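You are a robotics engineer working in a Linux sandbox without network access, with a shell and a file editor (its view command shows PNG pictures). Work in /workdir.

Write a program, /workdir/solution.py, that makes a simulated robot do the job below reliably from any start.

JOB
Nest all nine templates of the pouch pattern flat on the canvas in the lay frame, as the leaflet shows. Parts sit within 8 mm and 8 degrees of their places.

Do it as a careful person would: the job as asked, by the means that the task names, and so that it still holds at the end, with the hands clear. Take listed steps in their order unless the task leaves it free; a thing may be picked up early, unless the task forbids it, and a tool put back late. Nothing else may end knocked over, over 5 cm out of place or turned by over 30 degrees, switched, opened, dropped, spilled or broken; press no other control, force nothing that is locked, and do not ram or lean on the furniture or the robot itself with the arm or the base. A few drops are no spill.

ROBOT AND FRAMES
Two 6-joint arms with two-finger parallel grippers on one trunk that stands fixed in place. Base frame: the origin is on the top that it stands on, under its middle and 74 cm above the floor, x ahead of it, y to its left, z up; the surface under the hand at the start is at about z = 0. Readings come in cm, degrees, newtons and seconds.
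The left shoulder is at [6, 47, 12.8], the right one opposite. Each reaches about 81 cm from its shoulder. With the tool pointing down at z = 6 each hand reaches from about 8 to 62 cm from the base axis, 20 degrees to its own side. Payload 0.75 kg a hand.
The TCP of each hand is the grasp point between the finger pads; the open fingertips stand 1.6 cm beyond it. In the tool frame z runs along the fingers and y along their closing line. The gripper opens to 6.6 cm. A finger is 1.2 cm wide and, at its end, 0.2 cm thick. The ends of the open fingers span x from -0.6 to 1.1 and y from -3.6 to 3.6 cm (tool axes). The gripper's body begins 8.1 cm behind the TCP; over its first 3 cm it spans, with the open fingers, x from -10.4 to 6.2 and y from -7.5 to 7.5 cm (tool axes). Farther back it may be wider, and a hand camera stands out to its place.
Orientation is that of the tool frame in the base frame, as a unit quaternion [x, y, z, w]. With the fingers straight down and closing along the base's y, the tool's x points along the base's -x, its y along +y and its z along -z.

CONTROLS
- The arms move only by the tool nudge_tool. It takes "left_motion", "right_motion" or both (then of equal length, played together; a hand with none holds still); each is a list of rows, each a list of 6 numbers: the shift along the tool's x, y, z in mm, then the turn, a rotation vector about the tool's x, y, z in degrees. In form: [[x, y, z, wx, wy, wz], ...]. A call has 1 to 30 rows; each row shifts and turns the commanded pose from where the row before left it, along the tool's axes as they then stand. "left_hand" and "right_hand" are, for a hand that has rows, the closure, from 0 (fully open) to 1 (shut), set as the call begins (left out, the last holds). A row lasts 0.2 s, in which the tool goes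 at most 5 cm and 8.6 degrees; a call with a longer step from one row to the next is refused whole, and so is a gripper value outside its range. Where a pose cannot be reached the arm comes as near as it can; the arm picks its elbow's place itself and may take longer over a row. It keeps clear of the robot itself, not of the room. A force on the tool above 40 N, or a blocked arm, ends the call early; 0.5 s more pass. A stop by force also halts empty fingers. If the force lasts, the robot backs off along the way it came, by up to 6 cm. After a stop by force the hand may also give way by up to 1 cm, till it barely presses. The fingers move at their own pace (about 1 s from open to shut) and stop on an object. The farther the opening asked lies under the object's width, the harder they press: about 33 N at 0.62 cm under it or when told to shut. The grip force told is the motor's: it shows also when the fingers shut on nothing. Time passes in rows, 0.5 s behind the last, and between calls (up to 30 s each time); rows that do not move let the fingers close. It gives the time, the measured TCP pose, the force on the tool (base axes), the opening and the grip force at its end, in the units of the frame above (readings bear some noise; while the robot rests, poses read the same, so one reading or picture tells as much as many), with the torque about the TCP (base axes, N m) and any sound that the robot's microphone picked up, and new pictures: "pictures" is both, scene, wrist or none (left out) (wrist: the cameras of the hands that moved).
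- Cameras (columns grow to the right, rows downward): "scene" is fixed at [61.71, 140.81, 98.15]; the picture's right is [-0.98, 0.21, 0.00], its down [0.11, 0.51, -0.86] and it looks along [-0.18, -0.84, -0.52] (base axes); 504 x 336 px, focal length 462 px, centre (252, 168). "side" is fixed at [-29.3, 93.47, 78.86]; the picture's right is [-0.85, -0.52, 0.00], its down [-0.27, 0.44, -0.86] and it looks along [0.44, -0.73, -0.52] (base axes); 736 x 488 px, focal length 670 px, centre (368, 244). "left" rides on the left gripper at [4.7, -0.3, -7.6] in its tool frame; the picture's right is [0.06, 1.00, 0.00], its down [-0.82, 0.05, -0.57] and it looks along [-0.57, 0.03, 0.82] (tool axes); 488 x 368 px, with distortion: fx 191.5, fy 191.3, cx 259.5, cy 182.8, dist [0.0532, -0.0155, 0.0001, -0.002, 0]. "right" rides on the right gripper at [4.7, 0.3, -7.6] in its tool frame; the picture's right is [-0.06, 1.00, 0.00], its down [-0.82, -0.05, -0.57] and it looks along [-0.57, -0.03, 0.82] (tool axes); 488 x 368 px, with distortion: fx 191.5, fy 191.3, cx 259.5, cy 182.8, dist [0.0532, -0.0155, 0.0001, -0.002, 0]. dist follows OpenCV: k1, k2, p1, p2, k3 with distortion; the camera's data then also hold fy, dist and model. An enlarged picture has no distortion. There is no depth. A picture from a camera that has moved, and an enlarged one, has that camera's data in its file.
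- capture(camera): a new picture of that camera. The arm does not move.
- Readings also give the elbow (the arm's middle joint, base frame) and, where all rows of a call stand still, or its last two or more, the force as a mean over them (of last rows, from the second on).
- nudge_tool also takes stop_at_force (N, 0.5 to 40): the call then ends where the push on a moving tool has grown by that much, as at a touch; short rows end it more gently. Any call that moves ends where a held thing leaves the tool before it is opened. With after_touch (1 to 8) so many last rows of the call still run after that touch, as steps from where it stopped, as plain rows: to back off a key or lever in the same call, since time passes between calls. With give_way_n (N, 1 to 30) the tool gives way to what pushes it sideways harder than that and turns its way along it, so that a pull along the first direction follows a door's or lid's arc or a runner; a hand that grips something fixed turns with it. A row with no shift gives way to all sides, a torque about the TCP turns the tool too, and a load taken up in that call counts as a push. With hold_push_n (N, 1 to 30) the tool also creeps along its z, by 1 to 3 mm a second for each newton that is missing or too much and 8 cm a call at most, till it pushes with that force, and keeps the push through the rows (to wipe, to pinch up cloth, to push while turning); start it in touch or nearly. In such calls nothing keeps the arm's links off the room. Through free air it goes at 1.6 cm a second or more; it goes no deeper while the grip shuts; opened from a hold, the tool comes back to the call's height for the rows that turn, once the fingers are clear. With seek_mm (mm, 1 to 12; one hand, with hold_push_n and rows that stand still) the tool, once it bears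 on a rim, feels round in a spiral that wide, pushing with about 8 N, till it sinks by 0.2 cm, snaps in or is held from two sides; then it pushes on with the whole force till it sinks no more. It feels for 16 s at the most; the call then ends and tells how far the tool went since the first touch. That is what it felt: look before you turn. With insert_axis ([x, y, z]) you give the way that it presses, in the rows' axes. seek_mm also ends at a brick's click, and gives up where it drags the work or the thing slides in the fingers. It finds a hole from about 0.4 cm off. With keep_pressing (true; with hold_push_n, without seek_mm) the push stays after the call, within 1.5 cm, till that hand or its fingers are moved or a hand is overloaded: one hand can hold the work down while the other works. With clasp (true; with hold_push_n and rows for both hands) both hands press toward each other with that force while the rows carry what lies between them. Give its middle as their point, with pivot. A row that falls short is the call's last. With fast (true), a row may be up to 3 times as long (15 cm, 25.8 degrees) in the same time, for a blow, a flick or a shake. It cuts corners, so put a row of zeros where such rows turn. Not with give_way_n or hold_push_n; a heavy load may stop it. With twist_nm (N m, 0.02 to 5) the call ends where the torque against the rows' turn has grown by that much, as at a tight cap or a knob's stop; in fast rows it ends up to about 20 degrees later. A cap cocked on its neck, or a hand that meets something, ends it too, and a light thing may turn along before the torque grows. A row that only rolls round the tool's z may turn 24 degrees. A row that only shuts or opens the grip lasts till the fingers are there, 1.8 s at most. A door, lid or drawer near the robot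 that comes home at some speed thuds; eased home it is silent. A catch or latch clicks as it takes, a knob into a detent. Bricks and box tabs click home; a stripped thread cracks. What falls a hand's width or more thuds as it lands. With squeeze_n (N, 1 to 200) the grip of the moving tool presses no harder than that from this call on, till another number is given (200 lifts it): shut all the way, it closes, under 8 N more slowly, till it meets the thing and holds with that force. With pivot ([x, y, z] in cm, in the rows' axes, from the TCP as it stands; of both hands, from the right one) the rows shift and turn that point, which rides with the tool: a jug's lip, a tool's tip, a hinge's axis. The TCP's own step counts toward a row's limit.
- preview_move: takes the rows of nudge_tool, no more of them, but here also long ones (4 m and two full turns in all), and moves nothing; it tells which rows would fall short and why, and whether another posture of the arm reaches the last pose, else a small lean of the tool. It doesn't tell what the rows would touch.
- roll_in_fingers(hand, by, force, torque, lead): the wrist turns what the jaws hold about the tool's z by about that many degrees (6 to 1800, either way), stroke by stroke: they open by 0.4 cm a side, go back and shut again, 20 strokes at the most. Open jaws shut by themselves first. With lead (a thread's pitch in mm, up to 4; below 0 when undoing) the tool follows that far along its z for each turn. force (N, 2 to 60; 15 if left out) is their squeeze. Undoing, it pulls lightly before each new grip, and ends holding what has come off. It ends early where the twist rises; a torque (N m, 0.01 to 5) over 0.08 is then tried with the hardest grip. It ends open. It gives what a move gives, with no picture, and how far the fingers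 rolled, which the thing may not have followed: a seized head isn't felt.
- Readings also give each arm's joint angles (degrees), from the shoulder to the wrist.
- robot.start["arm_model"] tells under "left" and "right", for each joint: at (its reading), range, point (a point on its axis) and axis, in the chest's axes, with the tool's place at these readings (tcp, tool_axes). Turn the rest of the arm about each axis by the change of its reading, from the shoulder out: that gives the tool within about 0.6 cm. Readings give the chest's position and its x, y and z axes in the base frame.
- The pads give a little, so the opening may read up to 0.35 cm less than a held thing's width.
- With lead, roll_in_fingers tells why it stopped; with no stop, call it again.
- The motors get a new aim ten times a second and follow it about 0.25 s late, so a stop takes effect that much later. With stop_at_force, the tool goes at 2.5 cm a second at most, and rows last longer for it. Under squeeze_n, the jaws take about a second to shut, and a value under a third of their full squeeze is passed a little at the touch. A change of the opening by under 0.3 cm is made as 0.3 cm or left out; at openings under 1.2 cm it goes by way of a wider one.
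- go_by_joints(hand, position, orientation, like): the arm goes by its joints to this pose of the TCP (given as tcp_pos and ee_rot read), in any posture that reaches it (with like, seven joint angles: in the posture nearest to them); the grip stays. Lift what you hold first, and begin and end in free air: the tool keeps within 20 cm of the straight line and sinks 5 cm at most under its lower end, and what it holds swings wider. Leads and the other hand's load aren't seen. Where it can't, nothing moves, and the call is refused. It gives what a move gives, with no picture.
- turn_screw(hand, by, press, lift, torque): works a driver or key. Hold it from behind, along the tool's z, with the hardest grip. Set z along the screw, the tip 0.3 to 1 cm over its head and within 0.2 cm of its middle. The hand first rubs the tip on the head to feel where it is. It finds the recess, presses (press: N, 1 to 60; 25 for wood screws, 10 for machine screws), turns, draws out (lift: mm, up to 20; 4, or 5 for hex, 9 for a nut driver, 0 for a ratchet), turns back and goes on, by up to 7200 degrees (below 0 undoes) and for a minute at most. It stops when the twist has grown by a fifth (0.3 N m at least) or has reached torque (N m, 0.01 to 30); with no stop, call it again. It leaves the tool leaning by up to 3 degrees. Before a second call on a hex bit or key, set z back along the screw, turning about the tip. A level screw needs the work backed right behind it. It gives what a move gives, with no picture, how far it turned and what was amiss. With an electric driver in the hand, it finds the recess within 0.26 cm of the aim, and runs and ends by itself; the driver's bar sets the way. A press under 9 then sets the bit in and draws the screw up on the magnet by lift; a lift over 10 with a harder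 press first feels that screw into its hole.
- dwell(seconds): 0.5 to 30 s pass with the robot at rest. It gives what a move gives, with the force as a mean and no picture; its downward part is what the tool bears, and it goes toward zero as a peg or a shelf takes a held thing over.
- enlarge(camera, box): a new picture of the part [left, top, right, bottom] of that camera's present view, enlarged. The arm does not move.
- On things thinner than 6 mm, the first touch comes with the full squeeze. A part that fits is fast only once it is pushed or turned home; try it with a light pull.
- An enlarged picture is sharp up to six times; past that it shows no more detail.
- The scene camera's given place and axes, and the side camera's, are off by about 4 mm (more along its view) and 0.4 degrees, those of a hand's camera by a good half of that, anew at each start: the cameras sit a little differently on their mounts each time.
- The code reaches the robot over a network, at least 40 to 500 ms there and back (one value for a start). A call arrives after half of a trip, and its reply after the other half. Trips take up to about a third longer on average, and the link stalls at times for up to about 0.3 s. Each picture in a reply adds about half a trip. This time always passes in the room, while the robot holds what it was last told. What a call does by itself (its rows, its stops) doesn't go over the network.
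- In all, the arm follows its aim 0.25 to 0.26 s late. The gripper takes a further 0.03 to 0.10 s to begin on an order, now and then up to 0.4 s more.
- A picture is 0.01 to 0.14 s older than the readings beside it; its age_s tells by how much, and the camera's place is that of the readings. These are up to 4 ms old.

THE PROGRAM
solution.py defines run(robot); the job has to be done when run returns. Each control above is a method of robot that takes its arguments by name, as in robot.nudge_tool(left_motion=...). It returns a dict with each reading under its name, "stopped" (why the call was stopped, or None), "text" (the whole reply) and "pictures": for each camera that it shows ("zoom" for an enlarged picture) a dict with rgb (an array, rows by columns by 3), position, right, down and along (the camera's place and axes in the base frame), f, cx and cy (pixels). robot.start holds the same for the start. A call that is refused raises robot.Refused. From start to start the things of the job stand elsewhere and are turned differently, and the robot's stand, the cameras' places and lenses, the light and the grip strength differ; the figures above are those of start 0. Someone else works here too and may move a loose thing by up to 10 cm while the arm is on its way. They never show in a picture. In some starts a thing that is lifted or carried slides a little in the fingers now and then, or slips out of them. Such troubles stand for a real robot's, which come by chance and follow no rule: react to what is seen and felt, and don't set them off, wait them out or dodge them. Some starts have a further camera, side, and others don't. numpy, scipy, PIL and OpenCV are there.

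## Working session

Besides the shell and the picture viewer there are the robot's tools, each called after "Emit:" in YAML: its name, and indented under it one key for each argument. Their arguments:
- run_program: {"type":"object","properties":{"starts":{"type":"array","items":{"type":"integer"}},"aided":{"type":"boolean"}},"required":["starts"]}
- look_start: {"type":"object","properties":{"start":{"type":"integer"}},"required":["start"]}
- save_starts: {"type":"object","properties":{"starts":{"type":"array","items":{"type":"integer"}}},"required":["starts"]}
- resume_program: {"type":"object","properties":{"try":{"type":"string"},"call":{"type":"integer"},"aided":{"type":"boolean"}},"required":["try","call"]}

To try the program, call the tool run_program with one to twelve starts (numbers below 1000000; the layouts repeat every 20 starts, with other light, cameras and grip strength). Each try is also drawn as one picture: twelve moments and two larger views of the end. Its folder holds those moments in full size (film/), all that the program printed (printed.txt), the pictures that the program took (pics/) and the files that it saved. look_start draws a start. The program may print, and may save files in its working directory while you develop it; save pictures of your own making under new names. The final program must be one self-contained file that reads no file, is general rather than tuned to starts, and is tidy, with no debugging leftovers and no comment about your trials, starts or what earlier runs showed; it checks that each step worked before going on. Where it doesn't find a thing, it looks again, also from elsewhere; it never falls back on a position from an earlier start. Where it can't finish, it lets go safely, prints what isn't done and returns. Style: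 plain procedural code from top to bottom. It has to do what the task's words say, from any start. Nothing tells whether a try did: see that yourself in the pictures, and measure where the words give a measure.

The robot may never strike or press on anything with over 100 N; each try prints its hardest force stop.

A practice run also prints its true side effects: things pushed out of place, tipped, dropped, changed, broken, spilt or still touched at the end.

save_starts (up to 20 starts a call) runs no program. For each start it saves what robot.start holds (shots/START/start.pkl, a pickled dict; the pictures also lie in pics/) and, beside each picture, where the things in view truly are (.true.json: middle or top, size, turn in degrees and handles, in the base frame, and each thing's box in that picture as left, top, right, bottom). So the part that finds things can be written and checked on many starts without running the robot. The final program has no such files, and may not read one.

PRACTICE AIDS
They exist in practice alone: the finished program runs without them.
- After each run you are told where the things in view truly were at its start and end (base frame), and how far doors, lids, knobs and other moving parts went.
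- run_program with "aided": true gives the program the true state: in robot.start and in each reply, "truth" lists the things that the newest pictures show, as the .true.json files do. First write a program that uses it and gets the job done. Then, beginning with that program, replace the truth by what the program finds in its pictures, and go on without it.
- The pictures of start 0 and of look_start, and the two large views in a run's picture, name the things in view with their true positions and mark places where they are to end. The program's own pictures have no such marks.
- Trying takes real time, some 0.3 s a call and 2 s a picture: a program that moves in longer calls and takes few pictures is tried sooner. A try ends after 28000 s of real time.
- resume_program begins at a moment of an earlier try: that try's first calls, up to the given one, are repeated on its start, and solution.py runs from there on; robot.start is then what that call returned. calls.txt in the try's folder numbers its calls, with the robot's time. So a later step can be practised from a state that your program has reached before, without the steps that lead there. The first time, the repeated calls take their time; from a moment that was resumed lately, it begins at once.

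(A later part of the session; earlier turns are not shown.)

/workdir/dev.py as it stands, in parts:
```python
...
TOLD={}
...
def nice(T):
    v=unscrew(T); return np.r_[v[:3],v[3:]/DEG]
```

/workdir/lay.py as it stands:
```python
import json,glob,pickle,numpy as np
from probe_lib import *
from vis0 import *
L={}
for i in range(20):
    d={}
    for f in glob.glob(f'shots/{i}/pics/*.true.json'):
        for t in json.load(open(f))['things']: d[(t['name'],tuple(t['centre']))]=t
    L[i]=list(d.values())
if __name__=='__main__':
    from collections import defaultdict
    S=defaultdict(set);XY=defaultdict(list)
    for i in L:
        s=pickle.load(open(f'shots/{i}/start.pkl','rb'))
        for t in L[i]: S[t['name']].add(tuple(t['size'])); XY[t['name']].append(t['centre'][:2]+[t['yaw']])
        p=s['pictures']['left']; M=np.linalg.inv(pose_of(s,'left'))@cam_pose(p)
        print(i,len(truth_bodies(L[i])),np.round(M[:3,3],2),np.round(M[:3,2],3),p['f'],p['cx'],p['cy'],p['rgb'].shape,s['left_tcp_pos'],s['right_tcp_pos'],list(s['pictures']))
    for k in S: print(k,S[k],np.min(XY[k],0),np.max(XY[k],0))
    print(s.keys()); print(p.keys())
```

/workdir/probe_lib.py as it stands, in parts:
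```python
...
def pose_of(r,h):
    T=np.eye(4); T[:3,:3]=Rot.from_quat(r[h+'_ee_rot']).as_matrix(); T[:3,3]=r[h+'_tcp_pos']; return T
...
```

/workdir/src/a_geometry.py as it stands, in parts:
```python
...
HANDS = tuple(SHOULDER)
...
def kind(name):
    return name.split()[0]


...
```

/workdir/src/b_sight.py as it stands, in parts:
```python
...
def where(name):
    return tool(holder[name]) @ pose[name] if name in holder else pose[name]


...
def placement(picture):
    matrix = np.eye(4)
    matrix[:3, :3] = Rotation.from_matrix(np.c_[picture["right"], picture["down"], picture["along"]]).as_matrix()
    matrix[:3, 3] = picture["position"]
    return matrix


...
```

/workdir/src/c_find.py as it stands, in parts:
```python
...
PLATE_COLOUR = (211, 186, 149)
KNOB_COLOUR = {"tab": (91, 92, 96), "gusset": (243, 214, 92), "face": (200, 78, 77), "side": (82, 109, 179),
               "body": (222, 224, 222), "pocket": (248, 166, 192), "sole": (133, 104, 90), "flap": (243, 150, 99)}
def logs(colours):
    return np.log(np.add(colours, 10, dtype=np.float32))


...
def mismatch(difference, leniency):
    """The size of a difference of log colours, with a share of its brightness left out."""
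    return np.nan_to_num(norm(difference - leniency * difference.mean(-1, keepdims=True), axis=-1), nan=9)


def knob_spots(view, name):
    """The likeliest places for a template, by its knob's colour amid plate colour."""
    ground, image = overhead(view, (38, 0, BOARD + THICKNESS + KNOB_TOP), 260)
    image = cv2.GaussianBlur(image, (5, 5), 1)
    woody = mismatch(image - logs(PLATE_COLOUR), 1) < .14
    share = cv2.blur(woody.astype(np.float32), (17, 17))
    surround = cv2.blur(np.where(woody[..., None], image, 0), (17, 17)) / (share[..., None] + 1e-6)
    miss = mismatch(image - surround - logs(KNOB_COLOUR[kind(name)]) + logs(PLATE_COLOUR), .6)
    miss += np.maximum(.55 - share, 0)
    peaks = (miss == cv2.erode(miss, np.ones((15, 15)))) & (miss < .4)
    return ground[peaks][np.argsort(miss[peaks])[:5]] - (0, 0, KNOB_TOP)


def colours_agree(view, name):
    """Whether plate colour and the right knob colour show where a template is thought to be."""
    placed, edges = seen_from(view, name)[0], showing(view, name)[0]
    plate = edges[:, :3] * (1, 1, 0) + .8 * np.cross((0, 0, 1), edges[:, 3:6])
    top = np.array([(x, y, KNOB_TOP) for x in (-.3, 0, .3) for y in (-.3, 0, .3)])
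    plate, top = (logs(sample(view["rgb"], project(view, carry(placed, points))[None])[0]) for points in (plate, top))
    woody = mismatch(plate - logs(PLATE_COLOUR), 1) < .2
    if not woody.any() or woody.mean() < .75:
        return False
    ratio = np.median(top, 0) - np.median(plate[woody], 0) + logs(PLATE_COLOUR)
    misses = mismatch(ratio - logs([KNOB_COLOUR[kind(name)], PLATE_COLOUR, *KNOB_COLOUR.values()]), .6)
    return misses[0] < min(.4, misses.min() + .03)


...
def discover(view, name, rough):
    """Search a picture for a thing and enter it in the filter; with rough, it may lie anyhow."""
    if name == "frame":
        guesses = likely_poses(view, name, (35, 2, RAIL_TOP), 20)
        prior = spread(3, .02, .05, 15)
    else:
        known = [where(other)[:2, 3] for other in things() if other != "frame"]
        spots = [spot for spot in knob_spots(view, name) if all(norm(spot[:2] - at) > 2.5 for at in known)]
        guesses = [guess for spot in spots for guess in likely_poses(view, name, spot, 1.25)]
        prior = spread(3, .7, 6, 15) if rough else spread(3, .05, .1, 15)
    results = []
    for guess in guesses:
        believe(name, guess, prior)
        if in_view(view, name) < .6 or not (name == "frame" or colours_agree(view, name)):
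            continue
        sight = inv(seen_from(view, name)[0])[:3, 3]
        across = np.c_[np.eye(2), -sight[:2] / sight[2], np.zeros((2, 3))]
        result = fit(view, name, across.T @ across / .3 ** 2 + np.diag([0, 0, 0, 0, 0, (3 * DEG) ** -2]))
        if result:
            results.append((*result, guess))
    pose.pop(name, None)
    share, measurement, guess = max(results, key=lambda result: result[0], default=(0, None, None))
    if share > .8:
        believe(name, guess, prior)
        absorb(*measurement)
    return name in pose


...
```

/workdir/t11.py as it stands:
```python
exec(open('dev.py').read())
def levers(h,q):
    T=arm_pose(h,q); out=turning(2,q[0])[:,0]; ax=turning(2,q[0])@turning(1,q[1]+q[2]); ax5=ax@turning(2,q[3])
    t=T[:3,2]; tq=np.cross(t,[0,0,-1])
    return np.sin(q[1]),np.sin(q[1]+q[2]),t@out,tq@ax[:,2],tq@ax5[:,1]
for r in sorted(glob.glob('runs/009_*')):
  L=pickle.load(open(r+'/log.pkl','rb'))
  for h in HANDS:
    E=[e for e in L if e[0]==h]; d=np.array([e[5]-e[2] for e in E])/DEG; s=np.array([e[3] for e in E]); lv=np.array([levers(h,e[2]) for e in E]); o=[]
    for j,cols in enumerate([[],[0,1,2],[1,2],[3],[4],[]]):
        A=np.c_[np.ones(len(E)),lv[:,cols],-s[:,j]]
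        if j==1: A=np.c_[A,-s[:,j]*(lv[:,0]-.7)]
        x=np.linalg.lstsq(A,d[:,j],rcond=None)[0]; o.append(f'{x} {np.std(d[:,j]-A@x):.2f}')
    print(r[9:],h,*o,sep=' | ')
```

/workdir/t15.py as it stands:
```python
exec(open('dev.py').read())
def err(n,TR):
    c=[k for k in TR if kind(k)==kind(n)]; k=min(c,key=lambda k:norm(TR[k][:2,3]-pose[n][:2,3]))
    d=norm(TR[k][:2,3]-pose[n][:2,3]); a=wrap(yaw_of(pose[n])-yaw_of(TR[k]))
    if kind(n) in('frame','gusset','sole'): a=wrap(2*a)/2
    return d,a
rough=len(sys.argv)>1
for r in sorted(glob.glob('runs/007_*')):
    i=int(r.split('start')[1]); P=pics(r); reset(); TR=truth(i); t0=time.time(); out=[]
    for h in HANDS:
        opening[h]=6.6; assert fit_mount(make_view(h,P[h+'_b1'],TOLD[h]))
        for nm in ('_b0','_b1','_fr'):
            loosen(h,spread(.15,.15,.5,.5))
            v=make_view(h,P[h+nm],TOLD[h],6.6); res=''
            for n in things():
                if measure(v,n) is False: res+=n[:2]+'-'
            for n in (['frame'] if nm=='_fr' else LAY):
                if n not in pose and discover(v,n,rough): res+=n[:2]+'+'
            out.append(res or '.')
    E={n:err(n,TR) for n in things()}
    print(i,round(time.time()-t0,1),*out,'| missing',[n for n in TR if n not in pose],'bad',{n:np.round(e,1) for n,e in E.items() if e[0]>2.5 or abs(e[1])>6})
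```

View /workdir/tmp/m.png

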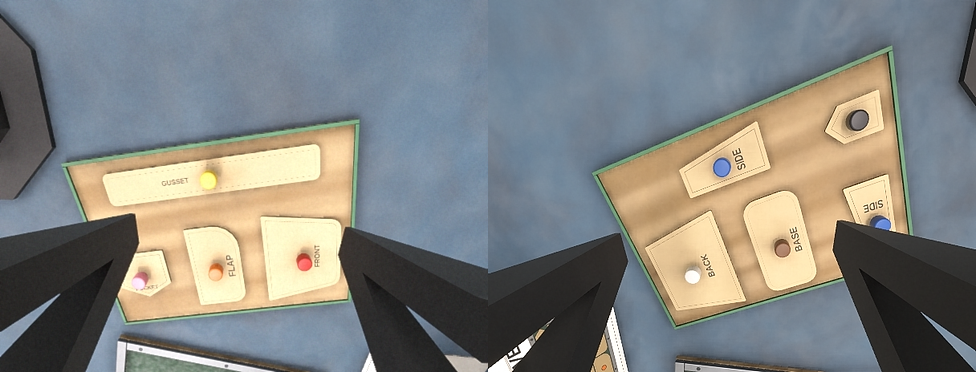

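```bash
cd /workdir; python - <<'E'
s=open('src/c_find.py').read()
s=s.replace('''def knob_spots(view, name):''','''def woody(colours, tolerance):
    """Which log colours could be a template's; bright light clips their red and green."""
    expected = np.minimum(logs(PLATE_COLOUR) - logs(PLATE_COLOUR[2]) + colours[..., 2:], logs(255))
    return (mismatch(colours - expected, 1) < tolerance) & (colours[..., 2] < logs(240))


def lit(colour, plate):
    """The log colour to expect of a knob whose template shows with the given log colour."""
    gain = plate - logs(PLATE_COLOUR)
    return np.minimum(logs(colour) + np.where(plate > logs(235), np.maximum(gain, gain[..., 2:]), gain), logs(255))


def knob_spots(view, name):''')
s=s.replace('''    woody = mismatch(image - logs(PLATE_COLOUR), 1) < .14
    share = cv2.blur(woody.astype(np.float32), (17, 17))
    surround = cv2.blur(np.where(woody[..., None], image, 0), (17, 17)) / (share[..., None] + 1e-6)
    miss = mismatch(image - surround - logs(KNOB_COLOUR[kind(name)]) + logs(PLATE_COLOUR), .6)
    miss += np.maximum(.55 - share, 0)
''','''    wood = woody(image, .14)
    share = cv2.blur(wood.astype(np.float32), (17, 17))
    surround = cv2.blur(np.where(wood[..., None], image, 0), (17, 17)) / (share[..., None] + 1e-6)
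    miss = mismatch(image - lit(KNOB_COLOUR[kind(name)], surround), .6) + np.maximum(.55 - share, 0)
    miss += 2 * np.maximum(.15 - mismatch(image - surround, .6), 0)
''')
s=s.replace('''    woody = mismatch(plate - logs(PLATE_COLOUR), 1) < .2
    if not woody.any() or woody.mean() < .75:
        return False
    ratio = np.median(top, 0) - np.median(plate[woody], 0) + logs(PLATE_COLOUR)
    misses = mismatch(ratio - logs([KNOB_COLOUR[kind(name)], PLATE_COLOUR, *KNOB_COLOUR.values()]), .6)
    return misses[0] < min(.4, misses.min() + .03)
''','''    wood = woody(plate, .2)
    if wood.mean() < .75:
        return False
    choices = lit([KNOB_COLOUR[kind(name)], PLATE_COLOUR, *KNOB_COLOUR.values()], np.median(plate[wood], 0))
    misses = mismatch(np.median(top, 0) - choices, .6)
    return misses[0] < min(.4, misses.min() + .06)
''')
s=s.replace("    if share > .8:\n","    SH.append((name,round(share,2),[round(r[0],2) for r in results]))\n    if share > .85:\n")
open('src/c_find.py','w').write(s)
E
sed -i 's/^rough=/SH=[]\nrough=/' t15.py; echo "print([s for s in SH if s[1] and (s[1]<.96 or len(s[2])>1 and sorted(s[2])[-2]>.8)])" >> t15.py; python t15.py; python t15.py rough | cut -d'|' -f2
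```

```text
1 5.4 gu+fa+po+fl+ . fr+ ta+si+bo+so+ si+ . | missing [] bad {}
10 5.3 gu+fa+fl+ po+ fr+ ta+si+bo+so+ si+ . | missing [] bad {}
12 5.1 gu+fa+po+fl+ . fr+ ta+si+bo+so+ si+ . | missing [] bad {}
13 5.2 gu+fa+fl+ po+ fr+ ta+si+si+bo+so+ . . | missing [] bad {}
15 5.4 gu+po+fl+ fa+ fr+ ta+si+si+bo+so+ . . | missing [] bad {}
16 5.4 gu+fa+fl+ po+ fr+ ta+si+bo+so+ si+ . | missing [] bad {}
18 5.1 gu+fa+fl+ po+ fr+ ta+si+bo+so+ si+ . | missing [] bad {}
19 7.3 gu+fa+po+fl+ . . ta+si+bo+so+ si+ fr+ | missing [] bad {}
2 7.4 gu+fa+po+fl+ . . ta+si+bo+so+ si+ fr+ | missing [] bad {}
3 5.4 gu+fa+po+fl+ . fr+ ta+si+si+so+ bo+ . | missing [] bad {}
5 5.4 gu+fa+po+fl+ . fr+ ta+si+bo+so+ si+ . | missing [] bad {}
8 5.1 gu+fa+fl+ po+ fr+ ta+si+si+bo+so+ . . | missing [] bad {}
[('tab', np.float64(0.5), [np.float64(0.41), np.float64(0.43), np.float64(0.5)]), ('gusset', np.float64(1.0), [np.float64(1.0), np.float64(1.0)]), ('body', np.float64(0.58), [np.float64(0.58), np.float64(0.36), np.float64(0.46)]), ('sole', np.float64(0.29), [np.float64(0.27), np.float64(0.29)]), ('sole', np.float64(1.0), [np.float64(1.0), np.float64(1.0)]), ('gusset', np.float64(1.0), [np.float64(1.0), np.float64(1.0)]), ('sole', np.float64(1.0), [np.float64(1.0), np.float64(1.0), np.float64(0.22)]), ('gusset', np.float64(1.0), [np.float64(1.0), np.float64(1.0)]), ('body', np.float64(0.63), [np.float64(0.63), np.float64(0.53)]), ('sole', np.float64(0.51), [np.float64(0.51)]), ('sole', np.float64(1.0), [np.float64(1.0), np.float64(1.0)]), ('gusset', np.float64(1.0), [np.float64(1.0), np.float64(1.0)]), ('body', np.float64(0.47), [np.float64(0.47)]), ('body', np.float64(0.62), [np.float64(0.62), np.float64(0.24)]), ('sole', np.float64(0.65), [np.float64(0.36), np.float64(0.63), np.float64(0.65)]), ('side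 1', np.float64(1.0), [np.float64(1.0), np.float64(0.72), np.float64(1.0), np.float64(0.57)]), ('sole', np.float64(1.0), [np.float64(1.0), np.float64(1.0)]), ('tab', np.float64(0.44), [np.float64(0.44)]), ('gusset', np.float64(1.0), [np.float64(1.0), np.float64(1.0)]), ('body', np.float64(0.66), [np.float64(0.44), np.float64(0.46), np.float64(0.37), np.float64(0.42), np.float64(0.66), np.float64(0.58), np.float64(0.31)]), ('sole', np.float64(0.48), [np.float64(0.48)]), ('body', np.float64(0.46), [np.float64(0.45), np.float64(0.42), np.float64(0.44), np.float64(0.46)]), ('side 1', np.float64(1.0), [np.float64(1.0), np.float64(0.65), np.float64(1.0), np.float64(0.57)]), ('sole', np.float64(1.0), [np.float64(1.0), np.float64(1.0), np.float64(0.3)]), ('gusset', np.float64(1.0), [np.float64(1.0), np.float64(1.0)]), ('body', np.float64(0.75), [np.float64(0.75), np.float64(0.44), np.float64(0.37)]), ('sole', np.float64(0.57), [np.float64(0.57), np.float64(0.55)]), ('sole', np.float64(1.0), [np.float64(1.0), np.float64(1.0), np.float64(0.37)]), ('tab', np.float64(0.64), [np.float64(0.64)]), ('gusset', np.float64(1.0), [np.float64(1.0), np.float64(1.0)]), ('body', np.float64(0.56), [np.float64(0.56)]), ('sole', np.float64(1.0), [np.float64(1.0), np.float64(1.0), np.float64(0.43)]), ('gusset', np.float64(1.0), [np.float64(1.0), np.float64(1.0)]), ('body', np.float64(0.61), [np.float64(0.61)]), ('tab', np.float64(0.55), [np.float64(0.55)]), ('body', np.float64(0.58), [np.float64(0.58), np.float64(0.51)]), ('frame', np.float64(0.3), [np.float64(0.3)]), ('sole', np.float64(1.0), [np.float64(1.0), np.float64(1.0)]), ('gusset', np.float64(1.0), [np.float64(1.0), np.float64(1.0)]), ('body', np.float64(0.78), [np.float64(0.64), np.float64(0.78), np.float64(0.7), np.float64(0.52)]), ('frame',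 np.float64(0.57), [np.float64(0.57), np.float64(0.34)]), ('sole', np.float64(1.0), [np.float64(1.0), np.float64(1.0)]), ('tab', np.float64(0.47), [np.float64(0.47)]), ('gusset', np.float64(1.0), [np.float64(1.0), np.float64(1.0)]), ('body', np.float64(0.71), [np.float64(0.49), np.float64(0.71), np.float64(0.57)]), ('side 1', np.float64(1.0), [np.float64(1.0), np.float64(0.57), np.float64(1.0), np.float64(0.88)]), ('side 2', np.float64(1.0), [np.float64(1.0), np.float64(0.88)]), ('body', np.float64(0.46), [np.float64(0.46)]), ('sole', np.float64(1.0), [np.float64(1.0), np.float64(1.0)]), ('gusset', np.float64(1.0), [np.float64(1.0), np.float64(1.0)]), ('body', np.float64(0.73), [np.float64(0.53), np.float64(0.64), np.float64(0.73), np.float64(0.56), np.float64(0.5)]), ('body', np.float64(0.6), [np.float64(0.38), np.float64(0.23), np.float64(0.43), np.float64(0.6)]), ('sole', np.float64(1.0), [np.float64(1.0), np.float64(1.0)]), ('gusset', np.float64(0.99), [np.float64(0.99), np.float64(0.99)]), ('body', np.float64(0.59), [np.float64(0.59), np.float64(0.49), np.float64(0.58)]), ('body', np.float64(0.76), [np.float64(0.76), np.float64(0.34), np.float64(0.41)]), ('side 1', np.float64(1.0), [np.float64(1.0), np.float64(0.6), np.float64(1.0), np.float64(0.61)]), ('sole', np.float64(1.0), [np.float64(1.0), np.float64(1.0), np.float64(0.22)])]
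 missing [] bad {}
 missing [] bad {}
 missing [] bad {}
 missing [] bad {}
 missing [] bad {}
 missing [] bad {}
 missing [] bad {}
 missing [] bad {}
 missing [] bad {}
 missing [] bad {}
 missing ['pocket'] bad {'body': array([ 54.9, 176.6])}
 missing [] bad {}
[('tab', np.float64(0.5), [np.float64(0.43), np.float64(0.41), np.float64(0.5)]), ('gusset', np.float64(1.0), [np.float64(1.0), np.float64(1.0)]), ('body', np.float64(0.52), [np.float64(0.52), np.float64(0.4), np.float64(0.43)]), ('sole', np.float64(0.38), [np.float64(0.38)]), ('sole', np.float64(1.0), [np.float64(1.0), np.float64(1.0)]), ('gusset', np.float64(1.0), [np.float64(1.0), np.float64(1.0)]), ('sole', np.float64(1.0), [np.float64(1.0), np.float64(1.0)]), ('gusset', np.float64(1.0), [np.float64(1.0), np.float64(1.0)]), ('body', np.float64(0.63), [np.float64(0.63), np.float64(0.59), np.float64(0.48)]), ('body', np.float64(0.36), [np.float64(0.36)]), ('sole', np.float64(1.0), [np.float64(1.0), np.float64(1.0)]), ('gusset', np.float64(1.0), [np.float64(1.0), np.float64(1.0)]), ('body', np.float64(0.45), [np.float64(0.45)]), ('body', np.float64(0.33), [np.float64(0.33)]), ('sole', np.float64(0.64), [np.float64(0.64)]), ('side 1', np.float64(1.0), [np.float64(1.0), np.float64(0.72), np.float64(1.0), np.float64(0.64)]), ('sole', np.float64(1.0), [np.float64(1.0), np.float64(1.0), np.float64(0.33), np.float64(0.32)]), ('tab', np.float64(0.53), [np.float64(0.53)]), ('gusset', np.float64(1.0), [np.float64(1.0), np.float64(1.0)]), ('body', np.float64(0.71), [np.float64(0.71), np.float64(0.61), np.float64(0.62), np.float64(0.52), np.float64(0.38), np.float64(0.67), np.float64(0.6), np.float64(0.58)]), ('body', np.float64(0.56), [np.float64(0.4), np.float64(0.51), np.float64(0.56), np.float64(0.46)]), ('side 1', np.float64(1.0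), [np.float64(1.0), np.float64(0.73), np.float64(1.0), np.float64(0.65)]), ('sole', np.float64(1.0), [np.float64(1.0), np.float64(1.0), np.float64(0.26)]), ('gusset', np.float64(1.0), [np.float64(1.0), np.float64(1.0)]), ('body', np.float64(0.73), [np.float64(0.73), np.float64(0.56)]), ('sole', np.float64(0.55), [np.float64(0.55), np.float64(0.55)]), ('sole', np.float64(1.0), [np.float64(1.0), np.float64(1.0)]), ('tab', np.float64(0.64), [np.float64(0.64)]), ('gusset', np.float64(1.0), [np.float64(1.0), np.float64(1.0)]), ('body', np.float64(0.57), [np.float64(0.57)]), ('sole', np.float64(0.66), [np.float64(0.66)]), ('sole', np.float64(1.0), [np.float64(1.0), np.float64(1.0)]), ('gusset', np.float64(1.0), [np.float64(1.0), np.float64(1.0)]), ('body', np.float64(0.58), [np.float64(0.58)]), ('tab', np.float64(0.54), [np.float64(0.54)]), ('body', np.float64(0.63), [np.float64(0.63), np.float64(0.6)]), ('sole', np.float64(1.0), [np.float64(1.0), np.float64(1.0)]), ('gusset', np.float64(1.0), [np.float64(1.0), np.float64(1.0)]), ('body', np.float64(0.78), [np.float64(0.74), np.float64(0.78), np.float64(0.72), np.float64(0.45)]), ('frame', np.float64(0.57), [np.float64(0.57), np.float64(0.31)]), ('sole', np.float64(1.0), [np.float64(1.0), np.float64(1.0), np.float64(0.52)]), ('tab', np.float64(0.47), [np.float64(0.47)]), ('gusset', np.float64(1.0), [np.float64(1.0), np.float64(1.0)]), ('body', np.float64(0.79), [np.float64(0.47), np.float64(0.79)]), ('side 1', np.float64(1.0), [np.float64(1.0), np.float64(0.65), np.float64(1.0), np.float64(0.92)]), ('side 2', np.float64(1.0), [np.float64(1.0), np.float64(0.92)]), ('body', np.float64(0.53), [np.float64(0.53), np.float64(0.44), np.float64(0.33)]), ('sole', np.float64(1.0), [np.float64(1.0), np.float64(1.0)]), ('gusset', np.float64(1.0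), [np.float64(1.0), np.float64(1.0)]), ('body', np.float64(0.88), [np.float64(0.88), np.float64(0.83), np.float64(0.7), np.float64(0.62)]), ('sole', np.float64(1.0), [np.float64(1.0), np.float64(1.0)]), ('gusset', np.float64(0.99), [np.float64(0.99), np.float64(0.99)]), ('body', np.float64(0.74), [np.float64(0.74), np.float64(0.57), np.float64(0.42)]), ('sole', np.float64(0.46), [np.float64(0.46)]), ('side 1', np.float64(1.0), [np.float64(1.0), np.float64(0.65), np.float64(1.0), np.float64(0.63)]), ('sole', np.float64(1.0), [np.float64(1.0), np.float64(1.0), np.float64(0.21)])]
```

```bash
cd /workdir; sed -i '/SH.append/d; s/if share > .85:/if share > .9:/' src/c_find.py; sed -i '$d' t15.py; python t11.py; cat exp3.py | head -60; python - <<'E'
import pickle
L=pickle.load(open('runs/006_start0/log.pkl','rb'))
for e in L:
    if e[0]=='go': print({k:v for k,v in e[3].items() if k!='truth'}); break
E
```

```text
start104 | left | [0.04 0.25] 0.18 | [-1.47  0.91  2.22  0.14  0.84  0.52] 0.17 | [ 1.4  -1.    0.1   0.35] 0.35 | [0.18 0.75 0.14] 0.22 | [-0.01  0.39  0.13] 0.23 | [-0.25  0.29] 0.28
start104 | right | [0.01 0.25] 0.14 | [-1.04  0.92  1.91  0.31  0.8   0.52] 0.21 | [ 1.58 -1.27  0.04  0.34] 0.33 | [-0.23  1.28  0.09] 0.23 | [0.02 0.1  0.1 ] 0.28 | [0.25 0.26] 0.31
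start211 | left | [0.09 0.26] 0.19 | [-0.49  0.88  1.1   0.67  0.64  0.26] 0.25 | [ 1.08 -0.57 -0.68  0.48] 0.42 | [0.14 0.93 0.08] 0.20 | [0.01 0.53 0.15] 0.34 | [-0.13  0.31] 0.24
start211 | right | [0.   0.22] 0.19 | [-0.01  1.13  0.72  0.37  0.75  0.43] 0.28 | [ 0.89 -0.45 -0.35  0.36] 0.45 | [-0.19  1.22  0.14] 0.19 | [-0.11  0.68  0.07] 0.33 | [0.19 0.27] 0.27
start317 | left | [0.09 0.18] 0.11 | [-2.01  0.72  2.85  0.31  0.81  0.57] 0.14 | [ 1.18 -0.75  0.01  0.37] 0.29 | [0.11 0.97 0.13] 0.19 | [-0.    0.39  0.08] 0.20 | [-0.16  0.3 ] 0.26
start317 | right | [-0.01  0.19] 0.09 | [ 1.04  1.31 -0.52  0.11  0.75  0.5 ] 0.19 | [0.32 0.1  0.28 0.36] 0.32 | [-0.19  0.68  0.13] 0.18 | [-0.01  0.27  0.06] 0.23 | [0.19 0.28] 0.20

import pickle
def rd(r,h):
    T=np.eye(4); T[:3,:3]=Rotation.from_quat(r[h+'_ee_rot']).as_matrix(); T[:3,3]=r[h+'_tcp_pos']; return T
def run(robot):
    LOG=[]; rng=np.random.default_rng(1)
    for h,sg in (('left',1),('right',-1)):
        T=pointing(35,35*sg,25,-60*sg,0)
        r=robot.go_by_joints(hand=h,position=list(T[:3,3]),orientation=list(Rotation.from_matrix(T[:3,:3]).as_quat()))
        LOG.append(('sync',h,T,rd(r,h),r['text']))
    h='left'; cmd=pointing(35,35,25,-60,0); now=None
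    def send(poses):
        nonlocal cmd,now
        rows=[]
        for B in poses:
            v=unscrew(inv(cmd)@B); rows.append([float(x) for x in np.r_[v[:3]*10,v[3:]/DEG]]); cmd=B
        r=robot.nudge_tool(left_motion=rows); now=rd(r,h); return r
    A=cmd; B=pointing(32,0,10,-50,15); qa,qb=arm_angles(h,A),arm_angles(h,B)
    send([arm_pose(h,qa+(qb-qa)*k/20) for k in range(1,21)])
    lag=np.array([[.3,.8,.4,.3,.25,.4],[.3,.5,.6,.3,.25,.4]])*DEG
    for i in range(48):
        mode='ABCD'[i%4]
        goal=shift(*rng.uniform(-.4,.4,2),(i//4%2)*-1.2)@B; qg=arm_angles(h,goal)
        for k in range(2):
            q=arm_angles(h,now); e=qg-q; s=np.sign(e); mid=(lag[1]-lag[0])/2; half=lag.mean(0)
            act=abs(e)>np.array([.04,.05,.06,.12,.12,.25])*DEG
            push=np.where(act,qg+mid+s*half,q+mid); rest=np.where(act,qg,q)+mid; first=np.where(act,q+mid+s*half,q+mid)
            if mode=='A': Q=[push]*3+[rest]
            if mode=='B': Q=[first+(push-first)*a for a in (0,.3,.6,.85,1,1,1)]+[rest]
            if mode=='C': Q=[first+(push-first)*a for a in (0,.3,.6,.85,1)]
            if mode=='D': Q=[qg+mid+s*half*a*(-1)**j for j,a in enumerate((1.6,1.5,1.4,1.3,1.2,1.1,1,.9,.8,.7,0))]
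            r=send([arm_pose(h,x) for x in Q])
            LOG.append((mode,k,goal,q,qg,push,act,arm_angles(h,now),now,np.array(r['left_joint angles']),r['t']))
    T=now; r=robot.go_by_joints(hand=h,position=list(T[:3,3]),orientation=list(Rotation.from_matrix(T[:3,:3]).as_quat())); LOG.append(('sync',h,T,rd(r,h),r['text']))
    pickle.dump(LOG,open('log.pkl','wb'))
{'stopped': None, 'text': "t: 2.6\nleft_tcp_pos: [36.26, 26.69, 13.77]\nleft_ee_rot: [0.001, 0.996, -0.002, -0.092]\nleft_contact_force: [5.1, -4.7, -0.1]\nleft_mean force: [4.41, -2.93, 0.18]\nleft_ft_torque: [0.06, 0.02, 0.04]\nleft_opening: 6.59\nleft_finger_force: 0.1\nleft_joint angles: [30.8, 9.1, 0.0, 96.5, 5.6, 83.5, 29.6]\nleft_elbow: [15.1, 41.61, 41.5]\nright_tcp_pos: [40.94, -29.19, 21.27]\nright_ee_rot: [-0.001, 1.0, -0.004, -0.01]\nright_contact_force: [-0.5, -0.3, 0.0]\nright_mean force: [0.14, 0.46, -0.04]\nright_ft_torque: [-0.06, 0.05, -0.01]\nright_opening: 6.59\nright_finger_force: 0.1\nright_joint angles: [26.9, 7.1, 0.0, 84.0, 0.2, 90.1, 26.7]\nright_elbow: [14.6, -42.6, 41.8]\nleft joints allow a turn about the tool's z of: [200.0, -140.0]\nchest position: [-0.01, -0.0, 12.8]\nchest axes: [[1.0, 0.0, 0.0], [0.0, 1.0, 0.0], [0.0, 0.0, 1.0]]", 't': 2.6, 'left_tcp_pos': [36.26, 26.69, 13.77], 'left_ee_rot': [0.001, 0.996, -0.002, -0.092], 'left_contact_force': [5.1, -4.7, -0.1], 'left_mean force': [4.41, -2.93, 0.18], 'left_ft_torque': [0.06, 0.02, 0.04], 'left_opening': 6.59, 'left_finger_force': 0.1, 'left_joint angles': [30.8, 9.1, 0.0, 96.5, 5.6, 83.5, 29.6], 'left_elbow': [15.1, 41.61, 41.5], 'right_tcp_pos': [40.94, -29.19, 21.27], 'right_ee_rot': [-0.001, 1.0, -0.004, -0.01], 'right_contact_force': [-0.5, -0.3, 0.0], 'right_mean force': [0.14, 0.46, -0.04], 'right_ft_torque': [-0.06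, 0.05, -0.01], 'right_opening': 6.59, 'right_finger_force': 0.1, 'right_joint angles': [26.9, 7.1, 0.0, 84.0, 0.2, 90.1, 26.7], 'right_elbow': [14.6, -42.6, 41.8], "left joints allow a turn about the tool's z of": [200.0, -140.0], 'chest position': [-0.01, -0.0, 12.8], 'chest axes': [[1.0, 0.0, 0.0], [0.0, 1.0, 0.0], [0.0, 0.0, 1.0]]}
```

```bash
cd /workdir; python - <<'E'
import pickle,numpy as np
s=pickle.load(open('shots/0/start.pkl','rb'))
for h in('left','right'): print([ (j['range']) for j in s['arm_model'][h]['joints']] if isinstance(s['arm_model'][h],dict) and 'joints' in s['arm_model'][h] else s['arm_model'][h])
exec(open('dev.py').read())
import probe_lib as pl
for run in ('runs/007_start1','runs/007_start5','runs/007_start8','runs/006_start0'):
    last=None;o=[]
    for e in pickle.load(open(run+'/log.pkl','rb')):
        if e[0]=='go': last=e[3]
        if e[0]=='pic' and last and e[1]!='scene':
            for h in HANDS:
                d=inv(pl.pose_of(last,h)@TOLD[h])@placement(e[2])
                if norm(d[:3,3])<1: o.append((h[0],nice(d)))
    print(run,*[f'{a}{b}' for a,b in o[:9:2]])
print({k:v for k,v in e[2].items() if k!='rgb'} if e[0]=='pic' else '')
E
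```

```text
{'at': [63.53, 35.82, 0.0, 40.02, 0.04, 105.57, 62.96], 'range': [[-175.0, 175.0], [-104.0, 70.0], [0.0, 0.0], [2.0, 178.0], [-175.0, 175.0], [-105.0, 126.0], [-175.0, 175.0]], 'point': [[6.0, 47.0, -4.8], [6.0, 47.0, 0.0], [6.0, 47.0, 0.0], [15.98, 26.96, 20.85], [24.62, 9.6, 25.74], [28.94, 0.92, 28.19], [28.82, 1.15, 17.72]], 'axis': [[0.0, 0.0, -1.0], [0.8952, 0.4457, 0.0], [0.0, 0.0, 0.0], [0.8952, 0.4457, 0.0], [-0.4321, 0.8679, -0.2448], [0.8953, 0.4455, -0.0007], [0.0116, -0.0216, 0.9997]], 'slides': [False, False, False, False, False, False, False], 'tcp': [28.72, 1.36, 8.22], 'tool_axes': [[-0.9999, 0.0092, 0.011], [0.0095, 0.9997, 0.0215], [-0.0108, 0.0216, -0.9997]]}
{'at': [26.91, 7.15, 0.0, 83.97, 0.08, 90.14, 26.72], 'range': [[-175.0, 175.0], [-104.0, 70.0], [0.0, 0.0], [2.0, 178.0], [-175.0, 175.0], [-105.0, 126.0], [-175.0, 175.0]], 'point': [[6.0, -47.0, -4.8], [6.0, -47.0, 0.0], [6.0, -47.0, 0.0], [14.6, -42.64, 29.03], [32.43, -33.59, 28.64], [41.34, -29.06, 28.44], [41.13, -29.15, 17.97]], 'axis': [[0.0, 0.0, 1.0], [-0.4526, 0.8917, 0.0], [0.0, 0.0, 0.0], [-0.4526, 0.8917, 0.0], [0.8915, 0.4525, -0.0196], [-0.4526, 0.8917, 0.0013], [-0.0202, -0.0088, -0.9998]], 'slides': [False, False, False, False, False, False, False], 'tcp': [40.95, -29.24, 8.47], 'tool_axes': [[-0.9998, -0.0024, 0.0194], [-0.0026, 1.0, -0.0087], [-0.0194, -0.0088, -0.9998]]}
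runs/007_start1 l[-0.02  0.03 -0.    0.05 -0.01 -0.01] l[-0.02  0.01  0.02  0.02  0.03 -0.03] l[-0.01 -0.01  0.03 -0.09 -0.01  0.01] r[-0.08  0.01  0.07 -0.02  0.13 -0.01] r[-0.07 -0.03  0.07 -0.    0.16  0.  ]
runs/007_start5 l[-0.02 -0.13  0.01 -0.13 -0.01  0.02] l[ 0.02 -0.09 -0.01  0.04 -0.02 -0.01] l[-0.   -0.11  0.02  0.   -0.08  0.01] r[-0.06 -0.02  0.07  0.01  0.06  0.01] r[-0.05 -0.05  0.07  0.01  0.03  0.01]
runs/007_start8 l[ 0.01  0.01  0.03 -0.01 -0.05 -0.07] l[ 0.03 -0.    0.02  0.06  0.03 -0.07] l[ 0.03  0.01 -0.01  0.02  0.03  0.02] r[ 0.05 -0.03  0.04  0.    0.02 -0.01] r[ 0.02 -0.04  0.04 -0.03  0.06 -0.07]
runs/006_start0 l[ 0.04 -0.02 -0.05  0.11  0.09  0.01] l[ 0.03 -0.01 -0.01  0.1  -0.06 -0.19] l[ 0.04  0.04 -0.04  0.04 -0.07 -0.04] l[ 0.01 -0.   -0.01  0.06  0.01 -0.06] l[ 0.01 -0.03 -0.03 -0.04  0.01 -0.01]
{'position': array([25.04,  9.88, 15.4 ]), 'right': array([ 0.74,  0.68, -0.03]), 'down': array([ 0.5 , -0.51,  0.7 ]), 'along': array([ 0.46, -0.53, -0.72]), 'f': 366.9, 'cx': 242.1, 'cy': 339.2, 'age_s': 0.111}
```

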